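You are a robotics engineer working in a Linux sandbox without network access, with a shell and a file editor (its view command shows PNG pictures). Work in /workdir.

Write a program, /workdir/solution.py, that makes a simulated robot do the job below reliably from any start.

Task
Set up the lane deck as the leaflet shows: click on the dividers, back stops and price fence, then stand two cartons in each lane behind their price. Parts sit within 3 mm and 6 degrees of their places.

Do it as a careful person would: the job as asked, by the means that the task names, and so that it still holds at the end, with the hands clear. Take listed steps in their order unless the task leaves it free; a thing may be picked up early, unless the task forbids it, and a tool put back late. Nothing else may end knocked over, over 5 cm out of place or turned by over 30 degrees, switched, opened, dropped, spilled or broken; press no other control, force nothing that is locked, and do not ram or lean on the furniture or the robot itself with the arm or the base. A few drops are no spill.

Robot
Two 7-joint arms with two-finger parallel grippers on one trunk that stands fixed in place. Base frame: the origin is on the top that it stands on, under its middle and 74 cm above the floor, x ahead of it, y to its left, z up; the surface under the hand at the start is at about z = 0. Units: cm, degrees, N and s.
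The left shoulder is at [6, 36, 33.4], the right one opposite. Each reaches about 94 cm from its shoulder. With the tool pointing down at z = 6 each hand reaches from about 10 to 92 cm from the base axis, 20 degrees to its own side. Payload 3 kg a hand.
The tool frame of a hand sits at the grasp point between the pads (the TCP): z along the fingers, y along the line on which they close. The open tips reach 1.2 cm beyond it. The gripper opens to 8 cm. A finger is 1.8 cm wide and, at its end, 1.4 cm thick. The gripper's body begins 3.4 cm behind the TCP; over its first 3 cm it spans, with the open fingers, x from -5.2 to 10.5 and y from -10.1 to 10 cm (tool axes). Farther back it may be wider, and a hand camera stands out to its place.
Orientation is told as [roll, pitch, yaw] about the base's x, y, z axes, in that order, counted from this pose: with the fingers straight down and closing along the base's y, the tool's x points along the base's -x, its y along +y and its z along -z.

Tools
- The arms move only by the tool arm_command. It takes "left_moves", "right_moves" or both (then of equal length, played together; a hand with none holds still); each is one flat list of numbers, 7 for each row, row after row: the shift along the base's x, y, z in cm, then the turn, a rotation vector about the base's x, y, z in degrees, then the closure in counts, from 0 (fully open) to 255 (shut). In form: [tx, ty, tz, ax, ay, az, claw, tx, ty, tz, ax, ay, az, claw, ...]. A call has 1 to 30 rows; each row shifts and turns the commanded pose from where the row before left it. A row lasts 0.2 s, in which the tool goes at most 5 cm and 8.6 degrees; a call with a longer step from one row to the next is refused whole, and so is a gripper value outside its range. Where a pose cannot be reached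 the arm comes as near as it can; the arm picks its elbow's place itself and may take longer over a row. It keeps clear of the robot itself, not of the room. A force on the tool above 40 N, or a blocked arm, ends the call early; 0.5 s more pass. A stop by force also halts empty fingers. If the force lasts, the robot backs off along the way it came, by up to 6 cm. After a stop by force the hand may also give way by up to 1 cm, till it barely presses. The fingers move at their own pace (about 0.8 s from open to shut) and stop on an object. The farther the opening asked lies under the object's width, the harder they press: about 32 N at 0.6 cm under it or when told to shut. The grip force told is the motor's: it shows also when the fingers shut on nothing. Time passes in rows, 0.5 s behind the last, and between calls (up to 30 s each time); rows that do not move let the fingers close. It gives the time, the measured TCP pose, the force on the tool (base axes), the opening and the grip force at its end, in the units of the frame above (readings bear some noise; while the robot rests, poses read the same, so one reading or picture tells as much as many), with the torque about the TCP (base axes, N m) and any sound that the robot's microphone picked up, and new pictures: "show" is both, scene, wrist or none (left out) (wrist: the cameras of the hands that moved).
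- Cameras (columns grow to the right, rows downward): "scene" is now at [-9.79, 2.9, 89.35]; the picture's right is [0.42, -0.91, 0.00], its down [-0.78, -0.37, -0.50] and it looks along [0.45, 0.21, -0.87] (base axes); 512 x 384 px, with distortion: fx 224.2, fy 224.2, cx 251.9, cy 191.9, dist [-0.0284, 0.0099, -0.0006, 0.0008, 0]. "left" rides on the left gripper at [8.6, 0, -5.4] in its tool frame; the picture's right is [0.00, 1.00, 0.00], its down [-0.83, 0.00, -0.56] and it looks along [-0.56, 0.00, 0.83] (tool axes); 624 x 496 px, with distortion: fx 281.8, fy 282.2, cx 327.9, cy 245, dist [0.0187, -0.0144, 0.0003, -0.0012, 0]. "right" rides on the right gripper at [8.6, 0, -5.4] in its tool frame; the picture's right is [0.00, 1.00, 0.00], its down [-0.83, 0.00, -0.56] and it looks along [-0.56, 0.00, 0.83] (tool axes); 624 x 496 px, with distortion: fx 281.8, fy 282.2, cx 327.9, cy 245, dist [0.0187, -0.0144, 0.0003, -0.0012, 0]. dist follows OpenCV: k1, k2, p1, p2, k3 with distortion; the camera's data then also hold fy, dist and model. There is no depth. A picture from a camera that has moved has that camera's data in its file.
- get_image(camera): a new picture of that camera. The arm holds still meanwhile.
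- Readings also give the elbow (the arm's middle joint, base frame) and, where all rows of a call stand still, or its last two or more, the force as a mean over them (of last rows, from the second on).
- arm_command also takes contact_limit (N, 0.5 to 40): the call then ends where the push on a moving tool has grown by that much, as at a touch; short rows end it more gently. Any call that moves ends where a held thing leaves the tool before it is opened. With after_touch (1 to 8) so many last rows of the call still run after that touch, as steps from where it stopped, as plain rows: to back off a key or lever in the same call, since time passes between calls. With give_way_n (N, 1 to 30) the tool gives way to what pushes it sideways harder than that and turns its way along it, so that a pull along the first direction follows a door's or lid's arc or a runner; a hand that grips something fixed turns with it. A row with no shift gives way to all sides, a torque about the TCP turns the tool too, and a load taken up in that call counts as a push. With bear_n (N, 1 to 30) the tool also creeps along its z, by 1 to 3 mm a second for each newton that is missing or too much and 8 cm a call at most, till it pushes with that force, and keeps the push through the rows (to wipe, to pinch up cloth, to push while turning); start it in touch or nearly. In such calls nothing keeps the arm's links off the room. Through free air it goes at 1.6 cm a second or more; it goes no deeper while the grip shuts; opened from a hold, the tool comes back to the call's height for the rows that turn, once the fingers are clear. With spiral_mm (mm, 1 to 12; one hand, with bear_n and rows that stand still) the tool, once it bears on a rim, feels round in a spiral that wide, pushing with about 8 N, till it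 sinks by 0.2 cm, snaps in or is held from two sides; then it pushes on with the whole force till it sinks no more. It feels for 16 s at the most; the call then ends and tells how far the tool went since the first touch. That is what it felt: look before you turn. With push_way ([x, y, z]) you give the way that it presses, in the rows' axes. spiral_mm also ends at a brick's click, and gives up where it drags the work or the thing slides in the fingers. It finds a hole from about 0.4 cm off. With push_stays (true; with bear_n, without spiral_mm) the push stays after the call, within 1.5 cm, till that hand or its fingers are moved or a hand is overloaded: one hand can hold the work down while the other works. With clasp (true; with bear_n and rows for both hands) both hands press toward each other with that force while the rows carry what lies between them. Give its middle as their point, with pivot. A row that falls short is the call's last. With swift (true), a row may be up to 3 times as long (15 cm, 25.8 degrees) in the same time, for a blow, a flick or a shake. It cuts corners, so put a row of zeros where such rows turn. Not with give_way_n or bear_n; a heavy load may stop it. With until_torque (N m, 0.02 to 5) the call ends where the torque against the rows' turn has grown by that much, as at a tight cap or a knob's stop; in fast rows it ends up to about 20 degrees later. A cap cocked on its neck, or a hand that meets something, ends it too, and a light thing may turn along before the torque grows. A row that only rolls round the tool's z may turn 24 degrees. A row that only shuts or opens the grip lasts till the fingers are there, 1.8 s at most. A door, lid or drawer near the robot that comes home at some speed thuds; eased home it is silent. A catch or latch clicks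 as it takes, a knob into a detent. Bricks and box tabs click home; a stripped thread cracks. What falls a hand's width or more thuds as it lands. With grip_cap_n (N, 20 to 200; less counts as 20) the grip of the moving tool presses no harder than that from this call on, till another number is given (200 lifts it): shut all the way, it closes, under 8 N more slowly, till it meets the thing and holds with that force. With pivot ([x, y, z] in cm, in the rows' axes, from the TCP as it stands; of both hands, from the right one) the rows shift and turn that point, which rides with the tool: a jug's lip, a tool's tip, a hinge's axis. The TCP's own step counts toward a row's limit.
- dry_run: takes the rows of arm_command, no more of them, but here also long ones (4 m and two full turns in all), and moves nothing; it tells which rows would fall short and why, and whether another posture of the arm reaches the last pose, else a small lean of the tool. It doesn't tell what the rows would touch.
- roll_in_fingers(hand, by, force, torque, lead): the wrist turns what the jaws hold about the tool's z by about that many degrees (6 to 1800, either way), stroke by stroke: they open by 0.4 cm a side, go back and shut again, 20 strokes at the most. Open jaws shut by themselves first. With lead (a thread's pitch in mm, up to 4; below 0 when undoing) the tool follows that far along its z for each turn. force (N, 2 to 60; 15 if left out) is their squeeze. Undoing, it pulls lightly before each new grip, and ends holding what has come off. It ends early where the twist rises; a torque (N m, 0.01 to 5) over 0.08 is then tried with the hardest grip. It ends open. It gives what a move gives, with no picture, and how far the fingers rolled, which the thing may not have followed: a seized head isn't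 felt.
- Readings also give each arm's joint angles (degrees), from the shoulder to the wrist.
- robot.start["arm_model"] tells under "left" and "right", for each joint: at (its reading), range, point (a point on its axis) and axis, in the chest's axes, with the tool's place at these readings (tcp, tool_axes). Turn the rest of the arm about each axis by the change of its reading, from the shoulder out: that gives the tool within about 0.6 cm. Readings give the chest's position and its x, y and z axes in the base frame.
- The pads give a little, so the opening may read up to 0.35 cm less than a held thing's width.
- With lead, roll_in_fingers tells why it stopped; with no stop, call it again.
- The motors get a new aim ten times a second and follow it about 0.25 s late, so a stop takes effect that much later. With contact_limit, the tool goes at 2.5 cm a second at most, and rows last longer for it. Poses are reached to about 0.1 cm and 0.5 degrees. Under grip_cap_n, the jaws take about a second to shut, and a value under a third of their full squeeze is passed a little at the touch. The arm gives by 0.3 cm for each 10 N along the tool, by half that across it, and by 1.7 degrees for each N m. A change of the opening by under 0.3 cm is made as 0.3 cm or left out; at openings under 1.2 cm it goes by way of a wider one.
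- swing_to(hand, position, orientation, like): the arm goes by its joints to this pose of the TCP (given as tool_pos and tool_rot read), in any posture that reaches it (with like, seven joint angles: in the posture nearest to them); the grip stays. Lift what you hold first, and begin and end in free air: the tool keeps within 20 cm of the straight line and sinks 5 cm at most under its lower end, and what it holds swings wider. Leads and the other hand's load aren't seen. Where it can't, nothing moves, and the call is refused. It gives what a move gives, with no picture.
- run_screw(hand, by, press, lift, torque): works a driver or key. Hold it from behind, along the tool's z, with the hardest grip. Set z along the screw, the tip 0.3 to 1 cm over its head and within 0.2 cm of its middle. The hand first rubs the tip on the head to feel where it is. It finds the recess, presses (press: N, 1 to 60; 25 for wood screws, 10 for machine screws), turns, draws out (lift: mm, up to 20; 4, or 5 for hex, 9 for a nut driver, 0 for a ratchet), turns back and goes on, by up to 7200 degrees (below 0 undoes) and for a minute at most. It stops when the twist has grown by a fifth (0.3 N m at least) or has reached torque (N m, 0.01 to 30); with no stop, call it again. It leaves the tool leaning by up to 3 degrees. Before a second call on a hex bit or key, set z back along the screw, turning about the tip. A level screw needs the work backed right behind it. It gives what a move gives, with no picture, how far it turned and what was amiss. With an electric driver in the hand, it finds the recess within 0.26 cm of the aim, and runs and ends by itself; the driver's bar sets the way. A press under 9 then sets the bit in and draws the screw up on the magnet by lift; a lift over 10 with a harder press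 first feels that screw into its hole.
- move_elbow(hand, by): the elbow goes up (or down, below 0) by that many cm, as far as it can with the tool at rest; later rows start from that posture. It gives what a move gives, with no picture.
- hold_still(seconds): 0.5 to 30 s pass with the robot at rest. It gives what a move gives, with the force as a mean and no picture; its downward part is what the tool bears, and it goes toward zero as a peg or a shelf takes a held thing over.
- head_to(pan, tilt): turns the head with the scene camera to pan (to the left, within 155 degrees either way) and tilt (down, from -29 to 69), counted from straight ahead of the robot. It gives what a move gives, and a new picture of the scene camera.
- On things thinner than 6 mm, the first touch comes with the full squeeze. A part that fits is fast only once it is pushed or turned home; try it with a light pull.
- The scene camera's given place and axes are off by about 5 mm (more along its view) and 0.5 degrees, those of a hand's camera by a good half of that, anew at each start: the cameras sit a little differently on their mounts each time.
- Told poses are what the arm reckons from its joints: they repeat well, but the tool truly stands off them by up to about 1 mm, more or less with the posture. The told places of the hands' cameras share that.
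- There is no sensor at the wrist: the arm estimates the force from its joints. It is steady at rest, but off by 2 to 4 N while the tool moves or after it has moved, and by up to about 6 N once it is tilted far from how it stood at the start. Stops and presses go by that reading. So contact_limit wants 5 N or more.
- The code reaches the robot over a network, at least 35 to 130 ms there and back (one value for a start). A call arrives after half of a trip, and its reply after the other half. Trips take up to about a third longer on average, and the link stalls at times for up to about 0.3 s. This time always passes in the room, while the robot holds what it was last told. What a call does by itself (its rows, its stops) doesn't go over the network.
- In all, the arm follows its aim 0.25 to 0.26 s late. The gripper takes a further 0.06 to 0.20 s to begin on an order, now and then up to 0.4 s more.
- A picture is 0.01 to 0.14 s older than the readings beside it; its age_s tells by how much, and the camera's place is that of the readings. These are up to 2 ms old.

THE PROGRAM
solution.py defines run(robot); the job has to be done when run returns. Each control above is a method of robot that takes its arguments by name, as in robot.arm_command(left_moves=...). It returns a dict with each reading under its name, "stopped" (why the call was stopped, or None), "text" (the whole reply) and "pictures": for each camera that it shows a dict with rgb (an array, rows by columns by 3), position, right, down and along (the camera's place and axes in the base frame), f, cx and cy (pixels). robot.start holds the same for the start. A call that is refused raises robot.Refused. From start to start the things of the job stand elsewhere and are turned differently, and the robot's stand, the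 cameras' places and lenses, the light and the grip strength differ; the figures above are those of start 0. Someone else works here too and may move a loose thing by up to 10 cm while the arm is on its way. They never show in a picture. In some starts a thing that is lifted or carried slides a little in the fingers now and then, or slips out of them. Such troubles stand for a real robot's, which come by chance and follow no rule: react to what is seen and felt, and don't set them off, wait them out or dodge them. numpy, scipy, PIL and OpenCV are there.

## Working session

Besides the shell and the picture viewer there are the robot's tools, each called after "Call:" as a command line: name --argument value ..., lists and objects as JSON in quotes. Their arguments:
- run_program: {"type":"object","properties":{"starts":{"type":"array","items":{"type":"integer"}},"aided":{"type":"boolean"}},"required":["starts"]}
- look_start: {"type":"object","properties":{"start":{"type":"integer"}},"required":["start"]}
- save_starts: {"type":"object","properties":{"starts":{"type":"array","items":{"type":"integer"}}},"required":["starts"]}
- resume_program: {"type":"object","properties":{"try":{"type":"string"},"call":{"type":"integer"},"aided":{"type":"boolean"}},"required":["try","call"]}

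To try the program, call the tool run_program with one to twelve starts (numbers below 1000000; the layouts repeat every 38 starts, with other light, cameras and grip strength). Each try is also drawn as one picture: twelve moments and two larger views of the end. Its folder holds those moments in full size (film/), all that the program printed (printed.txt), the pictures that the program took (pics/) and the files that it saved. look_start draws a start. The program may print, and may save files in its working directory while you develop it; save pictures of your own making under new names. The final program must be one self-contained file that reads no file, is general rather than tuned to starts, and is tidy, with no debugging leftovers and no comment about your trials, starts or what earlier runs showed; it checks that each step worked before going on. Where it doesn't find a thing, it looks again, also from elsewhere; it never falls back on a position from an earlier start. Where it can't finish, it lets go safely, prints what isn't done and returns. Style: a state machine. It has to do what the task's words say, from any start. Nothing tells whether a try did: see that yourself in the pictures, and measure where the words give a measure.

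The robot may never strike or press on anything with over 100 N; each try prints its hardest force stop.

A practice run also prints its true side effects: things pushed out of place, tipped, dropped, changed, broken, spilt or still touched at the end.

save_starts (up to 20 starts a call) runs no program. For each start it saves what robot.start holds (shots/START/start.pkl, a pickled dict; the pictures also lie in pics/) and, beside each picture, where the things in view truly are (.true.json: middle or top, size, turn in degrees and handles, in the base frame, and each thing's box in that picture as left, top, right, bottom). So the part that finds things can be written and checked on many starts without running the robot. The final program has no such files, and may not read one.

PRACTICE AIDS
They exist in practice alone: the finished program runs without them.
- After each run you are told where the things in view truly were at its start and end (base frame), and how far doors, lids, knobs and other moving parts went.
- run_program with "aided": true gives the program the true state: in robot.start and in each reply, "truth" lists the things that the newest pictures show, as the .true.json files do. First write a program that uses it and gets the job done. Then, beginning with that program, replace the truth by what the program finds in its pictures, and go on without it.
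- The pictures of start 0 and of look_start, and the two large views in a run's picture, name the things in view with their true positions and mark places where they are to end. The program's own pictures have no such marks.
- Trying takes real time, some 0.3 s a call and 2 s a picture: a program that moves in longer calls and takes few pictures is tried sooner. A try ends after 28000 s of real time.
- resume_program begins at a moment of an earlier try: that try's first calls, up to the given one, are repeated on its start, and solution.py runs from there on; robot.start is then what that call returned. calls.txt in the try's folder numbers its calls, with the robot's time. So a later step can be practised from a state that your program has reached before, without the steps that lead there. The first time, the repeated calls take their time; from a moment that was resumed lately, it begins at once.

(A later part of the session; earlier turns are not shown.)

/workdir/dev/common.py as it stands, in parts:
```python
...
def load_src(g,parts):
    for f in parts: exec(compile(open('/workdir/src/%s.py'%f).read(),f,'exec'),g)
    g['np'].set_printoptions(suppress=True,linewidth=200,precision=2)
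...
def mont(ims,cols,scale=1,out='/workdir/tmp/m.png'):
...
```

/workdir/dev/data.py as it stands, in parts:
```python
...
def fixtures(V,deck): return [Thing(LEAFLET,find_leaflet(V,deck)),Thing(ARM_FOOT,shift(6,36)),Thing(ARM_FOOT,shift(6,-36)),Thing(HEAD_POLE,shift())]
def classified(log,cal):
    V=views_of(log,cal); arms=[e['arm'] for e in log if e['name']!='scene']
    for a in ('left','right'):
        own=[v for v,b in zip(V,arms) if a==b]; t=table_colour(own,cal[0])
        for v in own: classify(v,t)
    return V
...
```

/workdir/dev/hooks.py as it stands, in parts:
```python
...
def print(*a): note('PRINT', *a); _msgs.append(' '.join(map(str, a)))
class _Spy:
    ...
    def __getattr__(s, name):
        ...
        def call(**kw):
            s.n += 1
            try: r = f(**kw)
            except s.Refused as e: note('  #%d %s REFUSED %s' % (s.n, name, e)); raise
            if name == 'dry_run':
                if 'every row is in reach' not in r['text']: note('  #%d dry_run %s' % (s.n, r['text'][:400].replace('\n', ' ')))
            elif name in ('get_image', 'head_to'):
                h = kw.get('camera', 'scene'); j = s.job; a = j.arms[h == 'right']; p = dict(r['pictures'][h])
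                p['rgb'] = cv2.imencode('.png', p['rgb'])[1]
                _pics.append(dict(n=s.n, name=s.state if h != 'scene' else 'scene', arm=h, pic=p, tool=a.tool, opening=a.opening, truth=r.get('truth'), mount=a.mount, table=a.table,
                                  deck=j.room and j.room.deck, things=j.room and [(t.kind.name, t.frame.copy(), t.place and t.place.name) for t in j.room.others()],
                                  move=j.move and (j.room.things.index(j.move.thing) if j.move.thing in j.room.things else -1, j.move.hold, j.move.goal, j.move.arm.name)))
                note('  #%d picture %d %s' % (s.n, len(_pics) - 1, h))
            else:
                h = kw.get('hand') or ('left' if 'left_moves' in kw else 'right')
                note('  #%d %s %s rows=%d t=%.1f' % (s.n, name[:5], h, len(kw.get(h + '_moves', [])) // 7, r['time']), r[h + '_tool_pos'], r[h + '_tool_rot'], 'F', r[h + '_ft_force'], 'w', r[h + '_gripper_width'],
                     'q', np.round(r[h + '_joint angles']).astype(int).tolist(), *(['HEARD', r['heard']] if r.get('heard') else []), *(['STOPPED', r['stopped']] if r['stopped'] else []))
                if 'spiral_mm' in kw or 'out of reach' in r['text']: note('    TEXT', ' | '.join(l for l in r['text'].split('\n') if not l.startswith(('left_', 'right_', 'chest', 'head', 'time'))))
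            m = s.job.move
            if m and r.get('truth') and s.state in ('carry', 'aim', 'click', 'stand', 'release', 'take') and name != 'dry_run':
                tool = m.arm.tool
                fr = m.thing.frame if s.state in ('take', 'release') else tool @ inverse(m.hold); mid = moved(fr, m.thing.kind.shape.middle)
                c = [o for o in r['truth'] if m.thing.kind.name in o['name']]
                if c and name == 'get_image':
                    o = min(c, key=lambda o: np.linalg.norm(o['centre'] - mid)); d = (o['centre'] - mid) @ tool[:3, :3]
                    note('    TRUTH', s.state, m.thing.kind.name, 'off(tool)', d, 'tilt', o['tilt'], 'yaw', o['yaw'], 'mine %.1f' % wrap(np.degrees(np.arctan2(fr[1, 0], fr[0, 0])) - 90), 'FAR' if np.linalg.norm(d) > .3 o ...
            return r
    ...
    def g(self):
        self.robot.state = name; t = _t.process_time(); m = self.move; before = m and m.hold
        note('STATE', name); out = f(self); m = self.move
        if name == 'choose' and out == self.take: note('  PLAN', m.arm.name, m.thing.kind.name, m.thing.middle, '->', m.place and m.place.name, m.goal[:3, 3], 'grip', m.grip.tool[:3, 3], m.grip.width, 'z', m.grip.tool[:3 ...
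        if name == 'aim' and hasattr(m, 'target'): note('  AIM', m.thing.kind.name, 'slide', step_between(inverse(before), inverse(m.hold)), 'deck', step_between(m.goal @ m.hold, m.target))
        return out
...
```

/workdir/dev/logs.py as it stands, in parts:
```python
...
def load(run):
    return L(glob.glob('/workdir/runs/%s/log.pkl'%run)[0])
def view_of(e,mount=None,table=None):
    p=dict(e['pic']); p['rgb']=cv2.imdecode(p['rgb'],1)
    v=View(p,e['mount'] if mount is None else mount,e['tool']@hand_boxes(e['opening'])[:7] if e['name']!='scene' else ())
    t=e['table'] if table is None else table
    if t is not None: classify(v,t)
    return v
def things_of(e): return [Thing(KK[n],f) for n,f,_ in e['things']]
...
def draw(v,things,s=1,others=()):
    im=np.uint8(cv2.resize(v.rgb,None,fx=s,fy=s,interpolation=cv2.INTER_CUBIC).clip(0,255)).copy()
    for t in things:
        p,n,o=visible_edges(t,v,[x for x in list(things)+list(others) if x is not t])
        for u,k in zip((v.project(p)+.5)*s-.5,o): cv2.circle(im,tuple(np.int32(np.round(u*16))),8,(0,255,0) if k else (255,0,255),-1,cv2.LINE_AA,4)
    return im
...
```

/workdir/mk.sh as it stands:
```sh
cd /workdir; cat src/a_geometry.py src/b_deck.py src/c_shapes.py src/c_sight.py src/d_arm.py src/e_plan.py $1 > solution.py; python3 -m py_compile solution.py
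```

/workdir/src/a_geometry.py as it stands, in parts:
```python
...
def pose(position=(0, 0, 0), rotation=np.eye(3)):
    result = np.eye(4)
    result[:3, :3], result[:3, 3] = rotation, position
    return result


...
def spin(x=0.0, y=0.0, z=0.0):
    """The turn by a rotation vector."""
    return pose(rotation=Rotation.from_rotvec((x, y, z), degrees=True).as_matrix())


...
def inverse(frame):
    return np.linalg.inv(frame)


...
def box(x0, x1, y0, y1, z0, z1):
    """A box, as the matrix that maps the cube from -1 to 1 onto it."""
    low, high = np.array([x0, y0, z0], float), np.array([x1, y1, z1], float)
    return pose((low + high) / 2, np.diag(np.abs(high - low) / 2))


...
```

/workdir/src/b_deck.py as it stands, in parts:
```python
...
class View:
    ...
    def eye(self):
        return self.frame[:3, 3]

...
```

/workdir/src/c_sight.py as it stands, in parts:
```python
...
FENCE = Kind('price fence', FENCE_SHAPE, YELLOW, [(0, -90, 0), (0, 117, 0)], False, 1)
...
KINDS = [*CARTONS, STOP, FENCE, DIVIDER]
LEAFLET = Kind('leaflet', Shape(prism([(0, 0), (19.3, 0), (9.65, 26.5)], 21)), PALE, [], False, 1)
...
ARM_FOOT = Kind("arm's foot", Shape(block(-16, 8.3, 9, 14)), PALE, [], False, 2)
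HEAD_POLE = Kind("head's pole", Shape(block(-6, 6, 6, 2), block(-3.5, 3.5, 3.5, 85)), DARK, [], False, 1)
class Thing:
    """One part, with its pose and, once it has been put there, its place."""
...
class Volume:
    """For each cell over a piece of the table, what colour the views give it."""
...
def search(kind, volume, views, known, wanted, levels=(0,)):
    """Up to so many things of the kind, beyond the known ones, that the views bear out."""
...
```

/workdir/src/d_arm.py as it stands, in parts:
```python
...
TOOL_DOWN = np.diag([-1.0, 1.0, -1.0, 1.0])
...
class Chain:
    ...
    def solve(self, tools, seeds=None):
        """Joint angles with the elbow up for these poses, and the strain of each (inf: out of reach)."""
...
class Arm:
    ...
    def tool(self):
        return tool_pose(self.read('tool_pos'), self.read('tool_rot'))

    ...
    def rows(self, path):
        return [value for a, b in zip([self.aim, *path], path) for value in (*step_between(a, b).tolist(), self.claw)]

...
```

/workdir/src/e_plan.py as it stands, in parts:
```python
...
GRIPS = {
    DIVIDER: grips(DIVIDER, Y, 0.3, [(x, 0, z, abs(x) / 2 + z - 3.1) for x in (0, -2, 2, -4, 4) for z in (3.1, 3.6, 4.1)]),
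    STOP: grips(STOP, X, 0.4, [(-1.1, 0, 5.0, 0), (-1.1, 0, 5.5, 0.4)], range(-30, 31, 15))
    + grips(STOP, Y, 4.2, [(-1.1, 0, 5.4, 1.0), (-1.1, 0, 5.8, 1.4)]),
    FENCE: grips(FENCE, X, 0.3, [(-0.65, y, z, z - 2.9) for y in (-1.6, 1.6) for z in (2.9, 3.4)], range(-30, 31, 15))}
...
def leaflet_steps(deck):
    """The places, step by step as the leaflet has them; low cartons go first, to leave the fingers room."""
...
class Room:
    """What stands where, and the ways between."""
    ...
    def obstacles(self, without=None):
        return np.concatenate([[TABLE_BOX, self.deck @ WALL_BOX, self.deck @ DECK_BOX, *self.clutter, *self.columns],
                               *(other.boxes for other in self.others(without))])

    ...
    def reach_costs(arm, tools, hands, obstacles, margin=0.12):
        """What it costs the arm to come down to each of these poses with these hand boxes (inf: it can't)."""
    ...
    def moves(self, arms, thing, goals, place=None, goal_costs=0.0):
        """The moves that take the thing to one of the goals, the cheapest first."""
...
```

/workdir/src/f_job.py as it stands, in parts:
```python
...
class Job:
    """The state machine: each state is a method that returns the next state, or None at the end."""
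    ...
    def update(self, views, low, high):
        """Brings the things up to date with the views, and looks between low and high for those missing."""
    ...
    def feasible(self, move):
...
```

```bash
cd /workdir && ls shots | tr '\n' ' '; cat > dev/mock.py <<'EOF'
from dev.common import *
load_src(globals(),['a_geometry','b_deck','c_shapes','c_sight','d_arm','e_plan','f_job'])
KK={k.name:k for k in [*KINDS,LEAFLET,ARM_FOOT,HEAD_POLE]}
class Mock:
    class Refused(Exception): pass
    def __init__(s,start=0):
        s.start=L('/workdir/shots/%d/start.pkl'%start); s.rows=0
    def put(s,arm,tool,seed=None):
        q=arm.chain.solve([tool],seed)[0][0]; n=arm.name
        return {n+'_tool_pos':tool[:3,3].tolist(),n+'_tool_rot':Rotation.from_matrix((tool@TOOL_DOWN)[:3,:3]).as_euler('xyz',degrees=True).tolist(),n+'_joint angles':q.tolist(),'stopped':None,'text':''}
    def arm_command(s,**kw):
        arm=s.job.arms['right_moves' in kw]; rows=np.reshape(kw[arm.name+'_moves'],(-1,7)); t=arm.aim
        for r in rows: t=pose(t[:3,3]+r[:3],(spin(*r[3:6])@t)[:3,:3])
        s.rows+=len(rows)
        return {**s.put(arm,t),arm.name+'_gripper_width':8*(1-rows[-1,6]/255)}
    def dry_run(s,**kw): return {'text':'every row is in reach'}
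    def swing_to(s,**kw): return {}
def job_of(deck,things,start=0):
    r=Mock(start); j=Job(r); r.job=j; j.room=Room(j.arms,deck); j.steps=leaflet_steps(deck); P={p.name:p for s in j.steps for p in s}
    for n,f,pl in things:
        t=Thing(KK[n],f); t.place=P.get(pl)
        if t.kind in KINDS: j.room.things.append(t)
        elif t.kind is LEAFLET: j.room.fixtures.append(t)
    j.room.clutter=[deck@box(-30,39,-130,-52,0,20)]
    for a in j.arms: j.readings.update(r.put(a,a.rest)); a.aim=a.tool
    return j
EOF
cat > tmp/p1.py <<'EOF'
from dev.mock import *
e=L('runs/014_start3/log.pkl')[-1]; j=job_of(e['deck'],e['things']); room=j.room
f=[t for t in room.things if t.kind is FENCE][0]; print(f.frame, inverse(e['deck'])@room.fixtures[-1].frame)
pl=j.steps[2][0]; obs=room.obstacles(f)
for a in j.arms:
    G=GRIPS[FENCE]
    print(a.name,room.reach_costs(a,[f.frame@g.tool for g in G],[g.hand_before for g in G],obs).round(1))
    print('   ',room.reach_costs(a,[pl.frame@g.tool for g in G],[g.hand_after for g in G],obs).round(1))
M=room.moves(j.arms,f,[pl.frame],pl); print(len(M),[j.feasible(m) for m in M[:5]])
EOF
python3 -m tmp.p1
```

```text
0 1 10 11 12 13 14 15 16 17 18 19 2 20 21 22 23 24 25 26 27 28 29 3 30 31 32 33 34 35 36 37 38 39 4 5 6 7 8 9 [[ 0.99  0.1  -0.   49.08]
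 [-0.1   0.99  0.   -1.98]
 [ 0.   -0.    1.   -0.  ]
 [ 0.    0.    0.    1.  ]] [[ 1.    0.02  0.   22.  ]
 [-0.02  1.    0.   -5.5 ]
 [ 0.    0.    1.    0.  ]
 [ 0.    0.    0.    1.  ]]
left [inf inf inf inf inf inf inf inf inf inf inf inf inf inf inf inf inf inf inf inf inf inf inf inf inf inf inf inf inf inf inf inf]
    [inf inf inf 0.8 2.8 inf inf inf inf 1.6 3.4 0.7 2.7 1.1 2.  inf inf inf inf 0.8 3.1 inf inf inf inf 1.3 3.  0.7 3.  1.5 2.4 inf]
right [inf inf inf inf inf inf inf inf inf inf inf inf inf inf inf inf inf inf inf inf inf inf inf inf inf inf inf inf inf inf inf inf]
    [inf inf inf inf 1.1 inf inf inf inf 2.6 1.5 inf 1.  inf 2.3 inf inf inf inf inf 0.8 inf inf inf inf 2.2 1.1 inf 0.7 inf 1.9 inf]
0 []
```

```bash
cd /workdir && cat > tmp/p2.py <<'EOF'
from dev.data import *
import json
out=[]
for s in range(38):
    T={}
    for f in glob.glob('shots/%d/pics/*.true.json'%s):
        d=json.load(open(f)); d=d['things'] if isinstance(d,dict) else d
        for o in d: T[o['name'],tuple(o.get('centre',o.get('top',())))]=o
    out.append('%d:%s%s'%(s,[(o['centre'][:2],o['yaw']) for (n,_),o in T.items() if n=='price fence'],[(n,o['tilt']) for (n,_),o in T.items() if o.get('tilt',0)>5] or ''))
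print(' '.join(out)); print({n for n,_ in T})
for f in sorted(glob.glob('runs/009_start*/log.pkl')):
    log,deck,cal=L(f); V=classified(log,cal); F=fixtures(V,cal[0]); vol=Volume(V,cal[0],(0,-22),(30,22),F); t=search(FENCE,vol,V,F,1)[0]
    a=inverse(cal[0])@t.frame; b=inverse(cal[0])@F[0].frame
    print(f,cal[0][:2,3],'fence',a[:2,3],np.degrees(np.arctan2(a[1,0],a[0,0])).round(),'leaflet',b[:2,3],np.degrees(np.arctan2(b[1,0],b[0,0])).round())
EOF
python3 -m tmp.p2; cat > tmp/a1.py <<'EOF'
from dev.logs import *
log=load('014_start3')
ims=[]
e=log[-2]
for i in (5,15,len(log)-2):
    v=view_of(log[i],e['mount'] if i>10 else np.eye(4),e['table']); T=things_of(e); ims+=[draw(v,[t for t in T if t.kind in (LEAFLET,FENCE)],1)]
mont(ims,3,1)
EOF
python3 -m tmp.a1
```

```text
0:[][('back stop', 90)] 1:[] 2:[] 3:[] 4:[] 5:[] 6:[([45.9, 12.3], -93.0)] 7:[] 8:[] 9:[] 10:[] 11:[] 12:[] 13:[] 14:[] 15:[] 16:[] 17:[] 18:[] 19:[] 20:[] 21:[] 22:[] 23:[] 24:[] 25:[][('back stop', 90)] 26:[] 27:[] 28:[][('back stop', 90)] 29:[] 30:[] 31:[] 32:[] 33:[] 34:[] 35:[([46.6, 22.4], -93.0)] 36:[] 37:[]
{'flush block carton', 'rose soap carton', 'moth ball carton', 'back stop', 'air freshener carton', 'lane divider'}
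runs/009_start0/log.pkl [33.29 20.95] fence [13.11 -2.25] -175.0 leaflet [23.5 -1.5] -1.0
runs/009_start14/log.pkl [33.48  0.98] fence [16.2   8.79] -1.0 leaflet [24.  -0.5] 1.0
runs/009_start18/log.pkl [28.36 16.03] fence [13.09  5.07] 9.0 leaflet [21.5 -2.5] -0.0
runs/009_start19/log.pkl [33.34 11.06] fence [16.44  1.85] 1.0 leaflet [25.  -7.5] -2.0
runs/009_start24/log.pkl [28.52 -3.9 ] fence [14.2  0.6] -4.0 leaflet [23.  7.] -6.0
runs/009_start25/log.pkl [33.34  1.08] fence [14.42 -3.07] 6.0 leaflet [20.5 -6. ] -0.0
runs/009_start8/log.pkl [33.34 30.88] fence [14.67 -0.15] 166.0 leaflet [ 24.  -10.5] -3.0
runs/009_start9/log.pkl [33.4  30.89] fence [14.26  5.3 ] -165.0 leaflet [21.5 -3.5] -0.0
```

View /workdir/tmp/m.png

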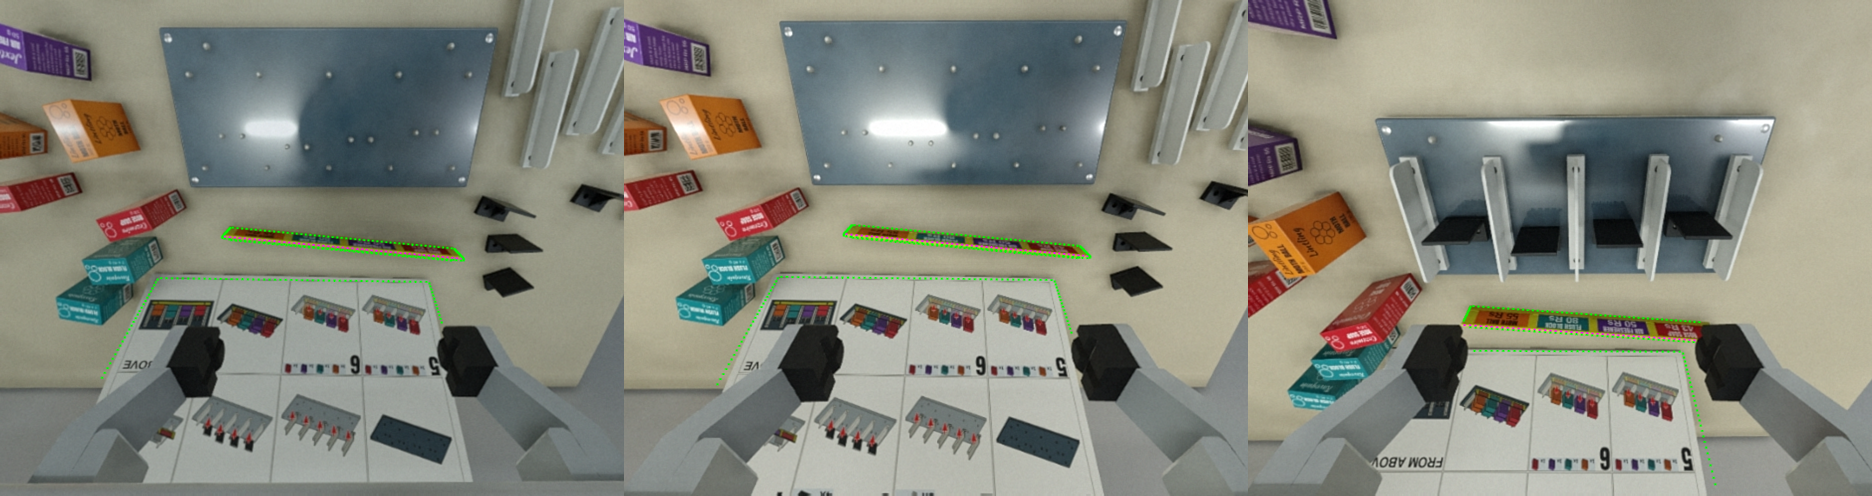

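```bash
cd /workdir && ls -la . src dev tmp runs | head -120 && wc -l src/*.py && cat build.sh mk.sh
```

```text
.:
total 132
drwxr-xr-x 11 agent agent  4096 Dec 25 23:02 .
drwxr-xr-x 22 root  root   4096 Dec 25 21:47 ..
-rw-r--r--  1 agent agent    55 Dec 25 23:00 .gitignore
drwxr-xr-x  2 agent agent  4096 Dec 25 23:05 __pycache__
drwxr-xr-x  3 agent agent  4096 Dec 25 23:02 bak
-rw-r--r--  1 agent agent   252 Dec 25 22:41 build.sh
drwxr-xr-x  2 agent agent  4096 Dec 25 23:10 dev
-rw-r--r--  1 agent agent   159 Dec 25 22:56 mk.sh
drwxr-xr-x  2 agent agent  4096 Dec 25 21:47 pics
drwxr-xr-x 22 agent agent  4096 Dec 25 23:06 runs
drwxr-xr-x 42 agent agent  4096 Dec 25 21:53 shots
-rw-r--r--  1 agent agent 75929 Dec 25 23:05 solution.py
drwxr-xr-x  2 agent agent  4096 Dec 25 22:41 src
drwxr-xr-x  3 agent agent  4096 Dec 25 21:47 start0
drwxr-xr-x  2 agent agent  4096 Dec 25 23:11 tmp

dev:
total 40
drwxr-xr-x  2 agent agent 4096 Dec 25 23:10 .
drwxr-xr-x 11 agent agent 4096 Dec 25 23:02 ..
-rw-r--r--  1 agent agent  838 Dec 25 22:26 common.py
-rw-r--r--  1 agent agent 1794 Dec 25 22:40 data.py
-rw-r--r--  1 agent agent 4848 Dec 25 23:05 hooks.py
-rw-r--r--  1 agent agent 1588 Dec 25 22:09 kin0.py
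-rw-r--r--  1 agent agent 1358 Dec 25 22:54 logs.py
-rw-r--r--  1 agent agent 1499 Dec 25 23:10 mock.py
-rw-r--r--  1 agent agent 1871 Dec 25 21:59 util.py

runs:
total 88
drwxr-xr-x 22 agent agent 4096 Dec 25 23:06 .
drwxr-xr-x 11 agent agent 4096 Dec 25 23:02 ..
drwxr-xr-x  3 agent agent 4096 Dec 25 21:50 002_start1
drwxr-xr-x  4 agent agent 4096 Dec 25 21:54 004_start1
drwxr-xr-x  4 agent agent 4096 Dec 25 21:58 005_start1
drwxr-xr-x  4 agent agent 4096 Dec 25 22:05 006_start1
drwxr-xr-x  4 agent agent 4096 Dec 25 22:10 007_start1
drwxr-xr-x  4 agent agent 4096 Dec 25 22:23 008_start0
drwxr-xr-x  4 agent agent 4096 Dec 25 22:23 008_start8
drwxr-xr-x  4 agent agent 4096 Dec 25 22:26 009_start0
drwxr-xr-x  4 agent agent 4096 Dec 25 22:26 009_start14
drwxr-xr-x  4 agent agent 4096 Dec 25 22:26 009_start18
drwxr-xr-x  4 agent agent 4096 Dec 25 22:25 009_start19
drwxr-xr-x  4 agent agent 4096 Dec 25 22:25 009_start24
drwxr-xr-x  4 agent agent 4096 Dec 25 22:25 009_start25
drwxr-xr-x  4 agent agent 4096 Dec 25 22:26 009_start8
drwxr-xr-x  4 agent agent 4096 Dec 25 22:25 009_start9
drwxr-xr-x  4 agent agent 4096 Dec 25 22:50 010_start1
drwxr-xr-x  4 agent agent 4096 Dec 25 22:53 010_start14
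drwxr-xr-x  4 agent agent 4096 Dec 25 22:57 011_start1
drwxr-xr-x  4 agent agent 4096 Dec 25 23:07 014_start2
drwxr-xr-x  4 agent agent 4096 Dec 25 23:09 014_start3

src:
total 92
drwxr-xr-x  2 agent agent  4096 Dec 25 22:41 .
drwxr-xr-x 11 agent agent  4096 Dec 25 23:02 ..
-rw-r--r--  1 agent agent  3277 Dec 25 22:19 a_geometry.py
-rw-r--r--  1 agent agent  8960 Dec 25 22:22 b_deck.py
-rw-r--r--  1 agent agent  4319 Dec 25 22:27 c_shapes.py
-rw-r--r--  1 agent agent 17757 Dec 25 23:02 c_sight.py
-rw-r--r--  1 agent agent 12037 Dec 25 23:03 d_arm.py
-rw-r--r--  1 agent agent  9743 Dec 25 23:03 e_plan.py
-rw-r--r--  1 agent agent 14988 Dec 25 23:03 f_job.py

tmp:
total 96416
drwxr-xr-x  2 agent agent     4096 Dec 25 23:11 .
drwxr-xr-x 11 agent agent     4096 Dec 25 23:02 ..
-rw-r--r--  1 agent agent      858 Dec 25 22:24 a.py
-rw-r--r--  1 agent agent      250 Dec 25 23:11 a1.py
-rw-r--r--  1 agent agent     1536 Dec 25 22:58 a2.py
-rw-r--r--  1 agent agent      569 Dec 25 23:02 a3.py
-rw-r--r--  1 agent agent     3015 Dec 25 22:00 ba.py
-rw-r--r--  1 agent agent     1635 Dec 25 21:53 base.py
-rw-r--r--  1 agent agent     1489 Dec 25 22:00 cal1.pkl
-rw-r--r--  1 agent agent 13913311 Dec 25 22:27 col.pkl
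-rw-r--r--  1 agent agent     2013 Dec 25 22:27 col.py
-rw-r--r--  1 agent agent 81645409 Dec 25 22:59 colours.pkl
-rw-r--r--  1 agent agent     2420 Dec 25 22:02 decks.pkl
-rw-r--r--  1 agent agent     2065 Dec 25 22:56 exp1.py
-rw-r--r--  1 agent agent  1363125 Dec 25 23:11 m.png
-rw-r--r--  1 agent agent  1714738 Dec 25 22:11 m2.png
-rw-r--r--  1 agent agent      762 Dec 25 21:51 mont.py
-rw-r--r--  1 agent agent        0 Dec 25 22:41 notes.txt
-rw-r--r--  1 agent agent      583 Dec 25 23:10 p1.py
-rw-r--r--  1 agent agent      895 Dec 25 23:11 p2.py
-rw-r--r--  1 agent agent     4377 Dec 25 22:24 survey_job.py
-rw-r--r--  1 agent agent     2064 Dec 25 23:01 t1.out
-rw-r--r--  1 agent agent     1274 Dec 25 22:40 t1.py
-rw-r--r--  1 agent agent      577 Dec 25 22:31 t2.py
-rw-r--r--  1 agent agent      583 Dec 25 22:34 t3.py
-rw-r--r--  1 agent agent      630 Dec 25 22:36 t4.py
   90 src/a_geometry.py
  172 src/b_deck.py
   78 src/c_shapes.py
  331 src/c_sight.py
  242 src/d_arm.py
  173 src/e_plan.py
  324 src/f_job.py
 1410 total
cd /workdir; cat src/a_geometry.py src/b_deck.py src/c_shapes.py src/c_sight.py src/d_arm.py src/e_plan.py src/f_job.py > solution.py
if [ "$1" != final ]; then cat dev/hooks.py >> solution.py; fi
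python3 -m py_compile solution.py && wc -l solution.py
cd /workdir; cat src/a_geometry.py src/b_deck.py src/c_shapes.py src/c_sight.py src/d_arm.py src/e_plan.py $1 > solution.py; python3 -m py_compile solution.py
```

```bash
cd /workdir && cat src/a_geometry.py src/b_deck.py
```

```text
"""Sets up the lane deck: dividers, back stops and price fence, then the rear and the front cartons.

Lengths are in cm, angles in degrees and poses are 4 x 4 matrices. The deck's frame has its origin on
the table under the middle of the studs, x from the fence to the back stops and y to the left.
"""
import itertools
import math

import cv2
import numpy as np
from scipy.optimize import least_squares
from scipy.spatial import ConvexHull
from scipy.spatial.transform import Rotation


# ---------------------------------------------------------------------------------------- geometry

def pose(position=(0, 0, 0), rotation=np.eye(3)):
    result = np.eye(4)
    result[:3, :3], result[:3, 3] = rotation, position
    return result


def shift(x=0.0, y=0.0, z=0.0):
    return pose((x, y, z))


def spin(x=0.0, y=0.0, z=0.0):
    """The turn by a rotation vector."""
    return pose(rotation=Rotation.from_rotvec((x, y, z), degrees=True).as_matrix())


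def nudge(step):
    """The pose given by a shift and a rotation vector."""
    return shift(*step[:3]) @ spin(*step[3:])


def step_between(first, second):
    """The shift and the rotation vector from one pose to another, in their parent's axes."""
    turn = Rotation.from_matrix(second[:3, :3] @ first[:3, :3].T).as_rotvec(degrees=True)
    return np.r_[second[:3, 3] - first[:3, 3], turn]


def apart(first, second):
    """The distance and the angle between two poses."""
    step = step_between(first, second)
    return np.linalg.norm(step[:3]), np.linalg.norm(step[3:])


def inverse(frame):
    return np.linalg.inv(frame)


def moved(frame, points):
    return np.asarray(points, float) @ frame[:3, :3].T + frame[:3, 3]


def unit(vectors):
    return vectors / np.maximum(np.linalg.norm(vectors, axis=-1, keepdims=True), 1e-9)


def wrap(angle, middle=0.0):
    return (angle - middle + 180) % 360 - 180 + middle


def box(x0, x1, y0, y1, z0, z1):
    """A box, as the matrix that maps the cube from -1 to 1 onto it."""
    low, high = np.array([x0, y0, z0], float), np.array([x1, y1, z1], float)
    return pose((low + high) / 2, np.diag(np.abs(high - low) / 2))


CUBE = np.array(list(itertools.product((-1.0, 1.0), repeat=3)))


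def clearance(bodies, obstacles, far=3.0):
    """For each body, a row of boxes, its least gap to the obstacles (boxes), by separating axes."""
    bodies = np.asarray(bodies)
    obstacles = np.broadcast_to(obstacles, (len(bodies),) + np.shape(obstacles)[-3:])
    reach = [np.abs(boxes[..., :3, :3]).sum(-1) for boxes in (bodies, obstacles)]
    offset = np.abs(bodies[:, :, None, :3, 3] - obstacles[:, None, :, :3, 3])
    body, i, j = np.nonzero((offset - reach[0][:, :, None] - reach[1][:, None]).max(-1) < far)
    first, second = bodies[body, i, :3], obstacles[body, j, :3]
    a, b = (unit(boxes[..., :3].transpose(0, 2, 1)) for boxes in (first, second))
    axes = np.concatenate([a, b, unit(np.cross(a[:, :, None], b[:, None]).reshape(-1, 9, 3))], axis=1)
    gaps = np.abs(axes @ (first - second)[..., 3:])[..., 0]
    gaps -= np.abs(axes @ first[..., :3]).sum(-1) + np.abs(axes @ second[..., :3]).sum(-1)
    gaps[np.linalg.norm(axes, axis=-1) < 0.5] = -np.inf
    least = np.full(len(bodies), far)
    np.minimum.at(least, body, gaps.max(axis=1))
    return least


# ---------------------------------------------------------------------------------------- the deck

LANES = (('rose soap', 2.8, 8.5), ('air freshener', 3.2, 7.8), ('flush block', 3.6, 7.0), ('moth ball', 3.0, 7.4))
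LANE_WIDTH, LANE_FRONT, LANE_PLAY = 7.7, -6.8, 0.8
LANE_Y = [LANE_WIDTH * (1.5 - lane) for lane in range(len(LANES))]
DIVIDER_Y = [LANE_WIDTH * (2 - line_number) for line_number in range(len(LANES) + 1)]
STOP_X = [LANE_FRONT + 2 * depth + LANE_PLAY + 1.3 for _, depth, _ in LANES]
FENCE_X = -7.6
DECK_TOP, STUD_HEIGHT = 1.4, 0.72
DECK_BOX = box(-9.3, 7.4, -17.8, 17.8, 0, DECK_TOP)
STUDS = np.array([(FENCE_X, y, DECK_TOP) for y in (13, -13)]
                 + [(x, y, DECK_TOP) for y in DIVIDER_Y for x in (-5, 5)]
                 + [(x, y + side, DECK_TOP) for x, y in zip(STOP_X, LANE_Y) for side in (1.2, -1.2)])
STUD_OUTLINE = np.array([(radius * math.cos(angle), radius * math.sin(angle), height)
                         for radius, height in ((0.3, 0), (0.3, 0.42), (0.13, STUD_HEIGHT))
                         for angle in np.arange(16) * math.pi / 8])
STUD_MIDDLE = np.array([0, 0, 0.3])


# ---------------------------------------------------------------------------------------- pictures

class View:
    """A picture freed of distortion, with the pose of its camera."""

    def __init__(self, picture, mount=np.eye(4), hand=()):
        self.focal = np.array([picture['f'], picture.get('fy', picture['f'])])
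        self.centre = np.array([picture['cx'], picture['cy']])
        lens = np.array([[self.focal[0], 0, self.centre[0]], [0, self.focal[1], self.centre[1]], [0, 0, 1]])
        self.size = picture['rgb'].shape[1::-1]
        maps = cv2.initUndistortRectifyMap(lens, np.array(picture.get('dist', [0.0] * 5), float), None, lens,
                                           self.size, cv2.CV_32FC1)
        self.rgb = cv2.remap(np.float32(picture['rgb']), *maps, cv2.INTER_CUBIC, borderMode=cv2.BORDER_REPLICATE).clip(0)
        axes = Rotation.from_matrix(np.array([picture['right'], picture['down'], picture['along']]).T)
        self.told = pose(picture['position'], axes.as_matrix())
        self.frame = self.told @ mount
        self.free = np.zeros(self.size[::-1], np.float32)
        self.free[5:-5, 5:-5] = 1
        for part in hand:
            self.fill(self.free, moved(part, CUBE), 0)
        self.free = cv2.erode(self.free, np.ones((5, 5)))

    @property
    def eye(self):
        return self.frame[:3, 3]

    def project(self, points, frame=None):
        frame = self.frame if frame is None else frame
        local = (points - frame[:3, 3]) @ frame[:3, :3]
        return local[..., :2] / np.maximum(local[..., 2:], 0.2) * self.focal + self.centre

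    def rays(self, pixels):
        flat = (pixels - self.centre) / self.focal
        return np.concatenate([flat, np.ones_like(flat[..., :1])], -1) @ self.frame[:3, :3].T

    def on_level(self, pixels, height):
        rays = self.rays(pixels)
        return self.eye + rays * (height - self.eye[2]) / np.minimum(rays[..., 2:], -1e-3)

    def fill(self, image, points, value):
        """Paints the outline of a convex body."""
        corners = np.clip(self.project(points), -20000, 20000)
        cv2.fillConvexPoly(image, cv2.convexHull(np.int32(np.round(corners * 16))), value, shift=4)


def sample(image, pixels):
    """The image at these pixels, interpolated, and zero outside it."""
    flat = np.float32(pixels).reshape(-1, 2)
    padded = np.resize(flat, (len(flat) // 256 + 1, 256, 2)) if len(flat) else np.zeros((1, 1, 2), np.float32)
    values = cv2.remap(image, padded, None, cv2.INTER_LINEAR)
    return values.reshape(-1, *image.shape[2:])[:len(flat)].reshape(pixels.shape[:-1] + image.shape[2:])


def grid(xs, ys, zs):
    return np.stack(np.meshgrid(xs, ys, zs, indexing='ij'), -1)


def blur(image, sigma):
    return cv2.GaussianBlur(image, (0, 0), sigma)


def blueness(view):
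    return np.log((view.rgb[..., 2] + 12) / (view.rgb[..., 0] + 12))


def find_deck(view):
    """The deck's rough pose: a blue plate with the table all round it."""
    cell = 0.5
    points = grid(np.arange(-10, 85, cell), np.arange(-70, 95, cell), [DECK_TOP])[:, :, 0]
    pixels = view.project(points)
    blue = sample(blueness(view), pixels) * sample(view.free, pixels)
    patch = grid(*[np.arange(-24, 24.1, cell)] * 2, [0])[:, :, 0]
    best, found = 0.6, None
    for yaw in range(-30, 31, 2):
        outside = (np.abs(moved(spin(z=-yaw), patch)) - np.diag(DECK_BOX)[:3]).max(-1, where=[True, True, False], initial=-9)
        plate, table = outside < 0, (outside > 0) & (outside < 3)
        match = cv2.matchTemplate(blue, np.float32(plate), cv2.TM_CCOEFF_NORMED, mask=np.float32(plate | table))
        match[~np.isfinite(match) | (match > 1)] = 0
        at = np.unravel_index(match.argmax(), match.shape)
        if match[at] > best:
            middle = points[at[0] + len(patch) // 2, at[1] + len(patch) // 2]
            best, found = match[at], shift(*middle[:2]) @ spin(z=yaw) @ shift(*-DECK_BOX[:2, 3])
    return found


def align_deck(view, deck):
    """The deck's pose near a rough one at which its studs fall on the pale spots, or None."""
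    cell = 0.1
    pixels = view.project(moved(deck, grid(np.arange(-16, 16, cell), np.arange(-24, 24, cell), [DECK_TOP + 0.3])[:, :, 0]))
    blue = sample(blueness(view), pixels)
    spots = np.clip(blur(blue, 7) - blur(blue, 2), -0.05, 0.1) * sample(view.free, pixels)
    moves = grid(np.arange(-35, 36), np.arange(-35, 36), [0]).reshape(-1, 3)[:, :2]
    best, found = 0.025, None
    for yaw in np.arange(-7, 7.1, 0.5):
        cells = np.int32(np.round((moved(spin(z=yaw), STUDS)[:, :2] + (16, 24)) / cell))[None] + moves[:, None]
        match = spots[cells[..., 0], cells[..., 1]].mean(1)
        if match.max() > best:
            best, found = match.max(), deck @ shift(*moves[match.argmax()] * cell) @ spin(z=yaw)
    return found


def find_studs(view, deck, studs, reach):
    """Those of the studs that show within so many cm of where they are expected, and their pixels."""
    pale = view.rgb[..., 0] - view.rgb[..., 2]
    found, pixels = [], []
    for stud in studs:
        middle = moved(deck, stud + STUD_MIDDLE)
        expected, outline = view.project(middle), view.project(moved(deck, stud + STUD_OUTLINE))
        half = int(np.abs(outline - expected).max()) + 4
        search = int(reach * view.focal[0] / np.linalg.norm(middle - view.eye)) + 2
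        corner = np.int32(np.round(expected)) - half
        (left, top), (right, bottom) = corner - search, corner + 2 * half + search + 1
        if min(left, top) < 0 or right > view.size[0] or bottom > view.size[1] or not view.free[top:bottom, left:right].all():
            continue
        fine = np.zeros((8 * half + 4,) * 2, np.float32)
        cv2.fillConvexPoly(fine, cv2.convexHull(np.int32(np.round(((outline - corner) * 4 + 1.5) * 16))), 1, shift=4)
        template = blur(cv2.resize(fine, None, fx=0.25, fy=0.25, interpolation=cv2.INTER_AREA), 1)
        match = cv2.matchTemplate(pale[top:bottom, left:right], template, cv2.TM_CCOEFF_NORMED)
        row, column = np.unravel_index(match.argmax(), match.shape)
        if match.max() > 0.7 and 0 < min(row, column) and max(row, column) < 2 * search:
            peak = [(a - c) / (a - 2 * b + c) / 2 for a, b, c in (match[row, column - 1:column + 2], match[row - 1:row + 2, column])]
            found.append(stud + STUD_MIDDLE)
            pixels.append(expected + (column - search, row - search) + peak)
    return np.reshape(found, (-1, 3)), np.reshape(pixels, (-1, 2))


def calibrate(views, deck):
    """From each hand's views of the studs: the deck's pose, and how each camera sits off its told pose."""
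    sightings = []
    for hand, own_views in enumerate(views):
        for view in own_views:
            near = align_deck(view, deck)
            studs, pixels = find_studs(view, near, STUDS, 0.3) if near is not None else ((), ())
            if len(studs) >= 8:
                sightings.append((hand, view, studs, pixels))
    if any(sum(seen[0] == hand for seen in sightings) < 3 for hand in range(len(views))):
        return None

    def unpack(values):
        steps = values[3:].reshape(-1, 6)
        return deck @ shift(*values[:2]) @ spin(z=values[2]), steps[:len(views)], steps[len(views):]

    def errors(values):
        placed, mounts, slack = unpack(values)
        misses = [view.project(moved(placed, studs), view.told @ nudge(mounts[hand] + own)) - pixels
                  for (hand, view, studs, pixels), own in zip(sightings, slack)]
        return np.concatenate([part.ravel() for part in (*misses, slack * np.repeat([8, 5], 3), mounts * 0.6)])

    fit = least_squares(errors, np.zeros(3 + 6 * (len(views) + len(sightings))), loss='soft_l1', f_scale=0.4)
    placed, mounts, _ = unpack(fit.x)
    return (placed, [nudge(mount) for mount in mounts]) if np.median(np.abs(fit.fun)) < 0.5 else None
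```

```bash
cd /workdir && cat src/c_shapes.py
```

```text
# ---------------------------------------------------------------------------------------- the parts

def prism(outline, half_width):
    """The corners of a body with this outline in x and z."""
    return np.array([(x, y, z) for x, z in outline for y in (-half_width, half_width)], float)


def block(x0, x1, half_width, top):
    return prism([(x0, 0), (x1, 0), (x1, top), (x0, top)], half_width)


class Shape:
    """A body made of convex pieces, with points spread over its faces and along its edges."""

    def __init__(self, *pieces):
        self.pieces, self.corners = pieces, np.concatenate(pieces)
        self.boxes = np.array([box(*np.c_[piece.min(0), piece.max(0)].ravel()) for piece in pieces])
        self.middle = (self.corners.min(0) + self.corners.max(0)) / 2
        self.radius = np.linalg.norm(self.corners - self.middle, axis=1).max()
        self.planes = [np.unique(ConvexHull(piece).equations.round(6), axis=0) for piece in pieces]
        edges, faces = [], []
        for piece, planes in zip(pieces, self.planes):
            on_plane = np.abs(planes[:, :3] @ piece.T + planes[:, 3:]) < 1e-4
            for a, b in itertools.combinations(range(len(planes)), 2):
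                ends = piece[on_plane[a] & on_plane[b]]
                if len(ends) == 2 and planes[a, :3] @ planes[b, :3] < 0.8:
                    count = min(math.ceil(np.linalg.norm(ends[1] - ends[0]) / 0.3), 50)
                    edges += [(point, unit(ends[1] - ends[0]), planes[a, :3], planes[b, :3])
                              for point in np.linspace(*ends, 2 * count + 1)[1::2]]
            for plane, corners in zip(planes, on_plane):
                faces += [(point, plane[:3]) for point in self.spread(piece[corners], plane[:3])]
        edges, faces = np.array(edges), np.array(faces)
        covered = [self.depth(edges[:, 0] + 0.02 * (edges[:, 2 + side] - edges[:, 3 - side] * lean)) > 0
                   for side in (0, 1) for lean in (-1, 1)]
        self.edges = edges[~(covered[0] | covered[1] | covered[3])]
        self.faces = faces[self.depth(faces[:, 0] + 0.02 * faces[:, 1]) < 0]

    @staticmethod
    def spread(corners, normal, pitch=0.55):
        across = unit(np.cross(normal, np.eye(3)[np.abs(normal).argmin()]))
        axes = np.array([across, np.cross(normal, across)])
        flat = (corners - corners[0]) @ axes.T
        steps = [np.linspace(low, high, 2 * max(1, round((high - low) / pitch)) + 1)[1::2]
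                 for low, high in zip(flat.min(0), flat.max(0))]
        points = grid(*steps, [0]).reshape(-1, 3)[:, :2]
        sides = ConvexHull(flat).equations
        return corners[0] + points[(points @ sides[:, :2].T + sides[:, 2]).max(1) < 0] @ axes

    def depth(self, points):
        """How far inside the body the points lie; below zero outside it."""
        return np.max([-(points @ planes[:, :3].T + planes[:, 3]).max(-1) for planes in self.planes], axis=0)

    def hit(self, frame, eye, rays):
        """At what multiple of each ray from the eye the body in this pose is met (inf: never)."""
        eye, rays = (eye - frame[:3, 3]) @ frame[:3, :3], rays @ frame[:3, :3]
        nearest = np.full(rays.shape[:-1], np.inf)
        for planes in self.planes:
            slope = rays @ planes[:, :3].T + 1e-12
            cross = -(planes[:, :3] @ eye + planes[:, 3]) / slope
            enter, leave = np.where(slope < 0, cross, 0).max(-1), np.where(slope > 0, cross, np.inf).min(-1)
            nearest = np.where(enter < leave, np.minimum(nearest, enter), nearest)
        return nearest


def rounded_blade(half_length, top, radius):
    arc = [(half_length - radius + radius * math.cos(angle), top - radius + radius * math.sin(angle))
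           for angle in np.radians([0, 30, 60, 90])]
    return [(side * x, z) for x, z in [(half_length, FOOT), *arc] for side in (1, -1)]


FOOT, CARTON_WIDTH = 0.85, 5.5
DIVIDER_SHAPE = Shape(block(-6.2, 6.2, 0.8, FOOT), prism(rounded_blade(6.0, 4.0, 0.8), 0.15))
STOP_SHAPE = Shape(block(-1.3, -0.9, 2.1, 5.6), block(-0.9, 1.3, 2.1, FOOT),
                   prism([(-0.9, FOOT), (1.1, FOOT), (-0.9, 3.5)], 0.175))
FENCE_SHAPE = Shape(block(-0.8, -0.5, 16.3, 3.4), block(-0.5, 0.8, 16.3, FOOT))
CARTON_SHAPES = [Shape(block(-depth / 2, depth / 2, CARTON_WIDTH / 2, height)) for _, depth, height in LANES]
```

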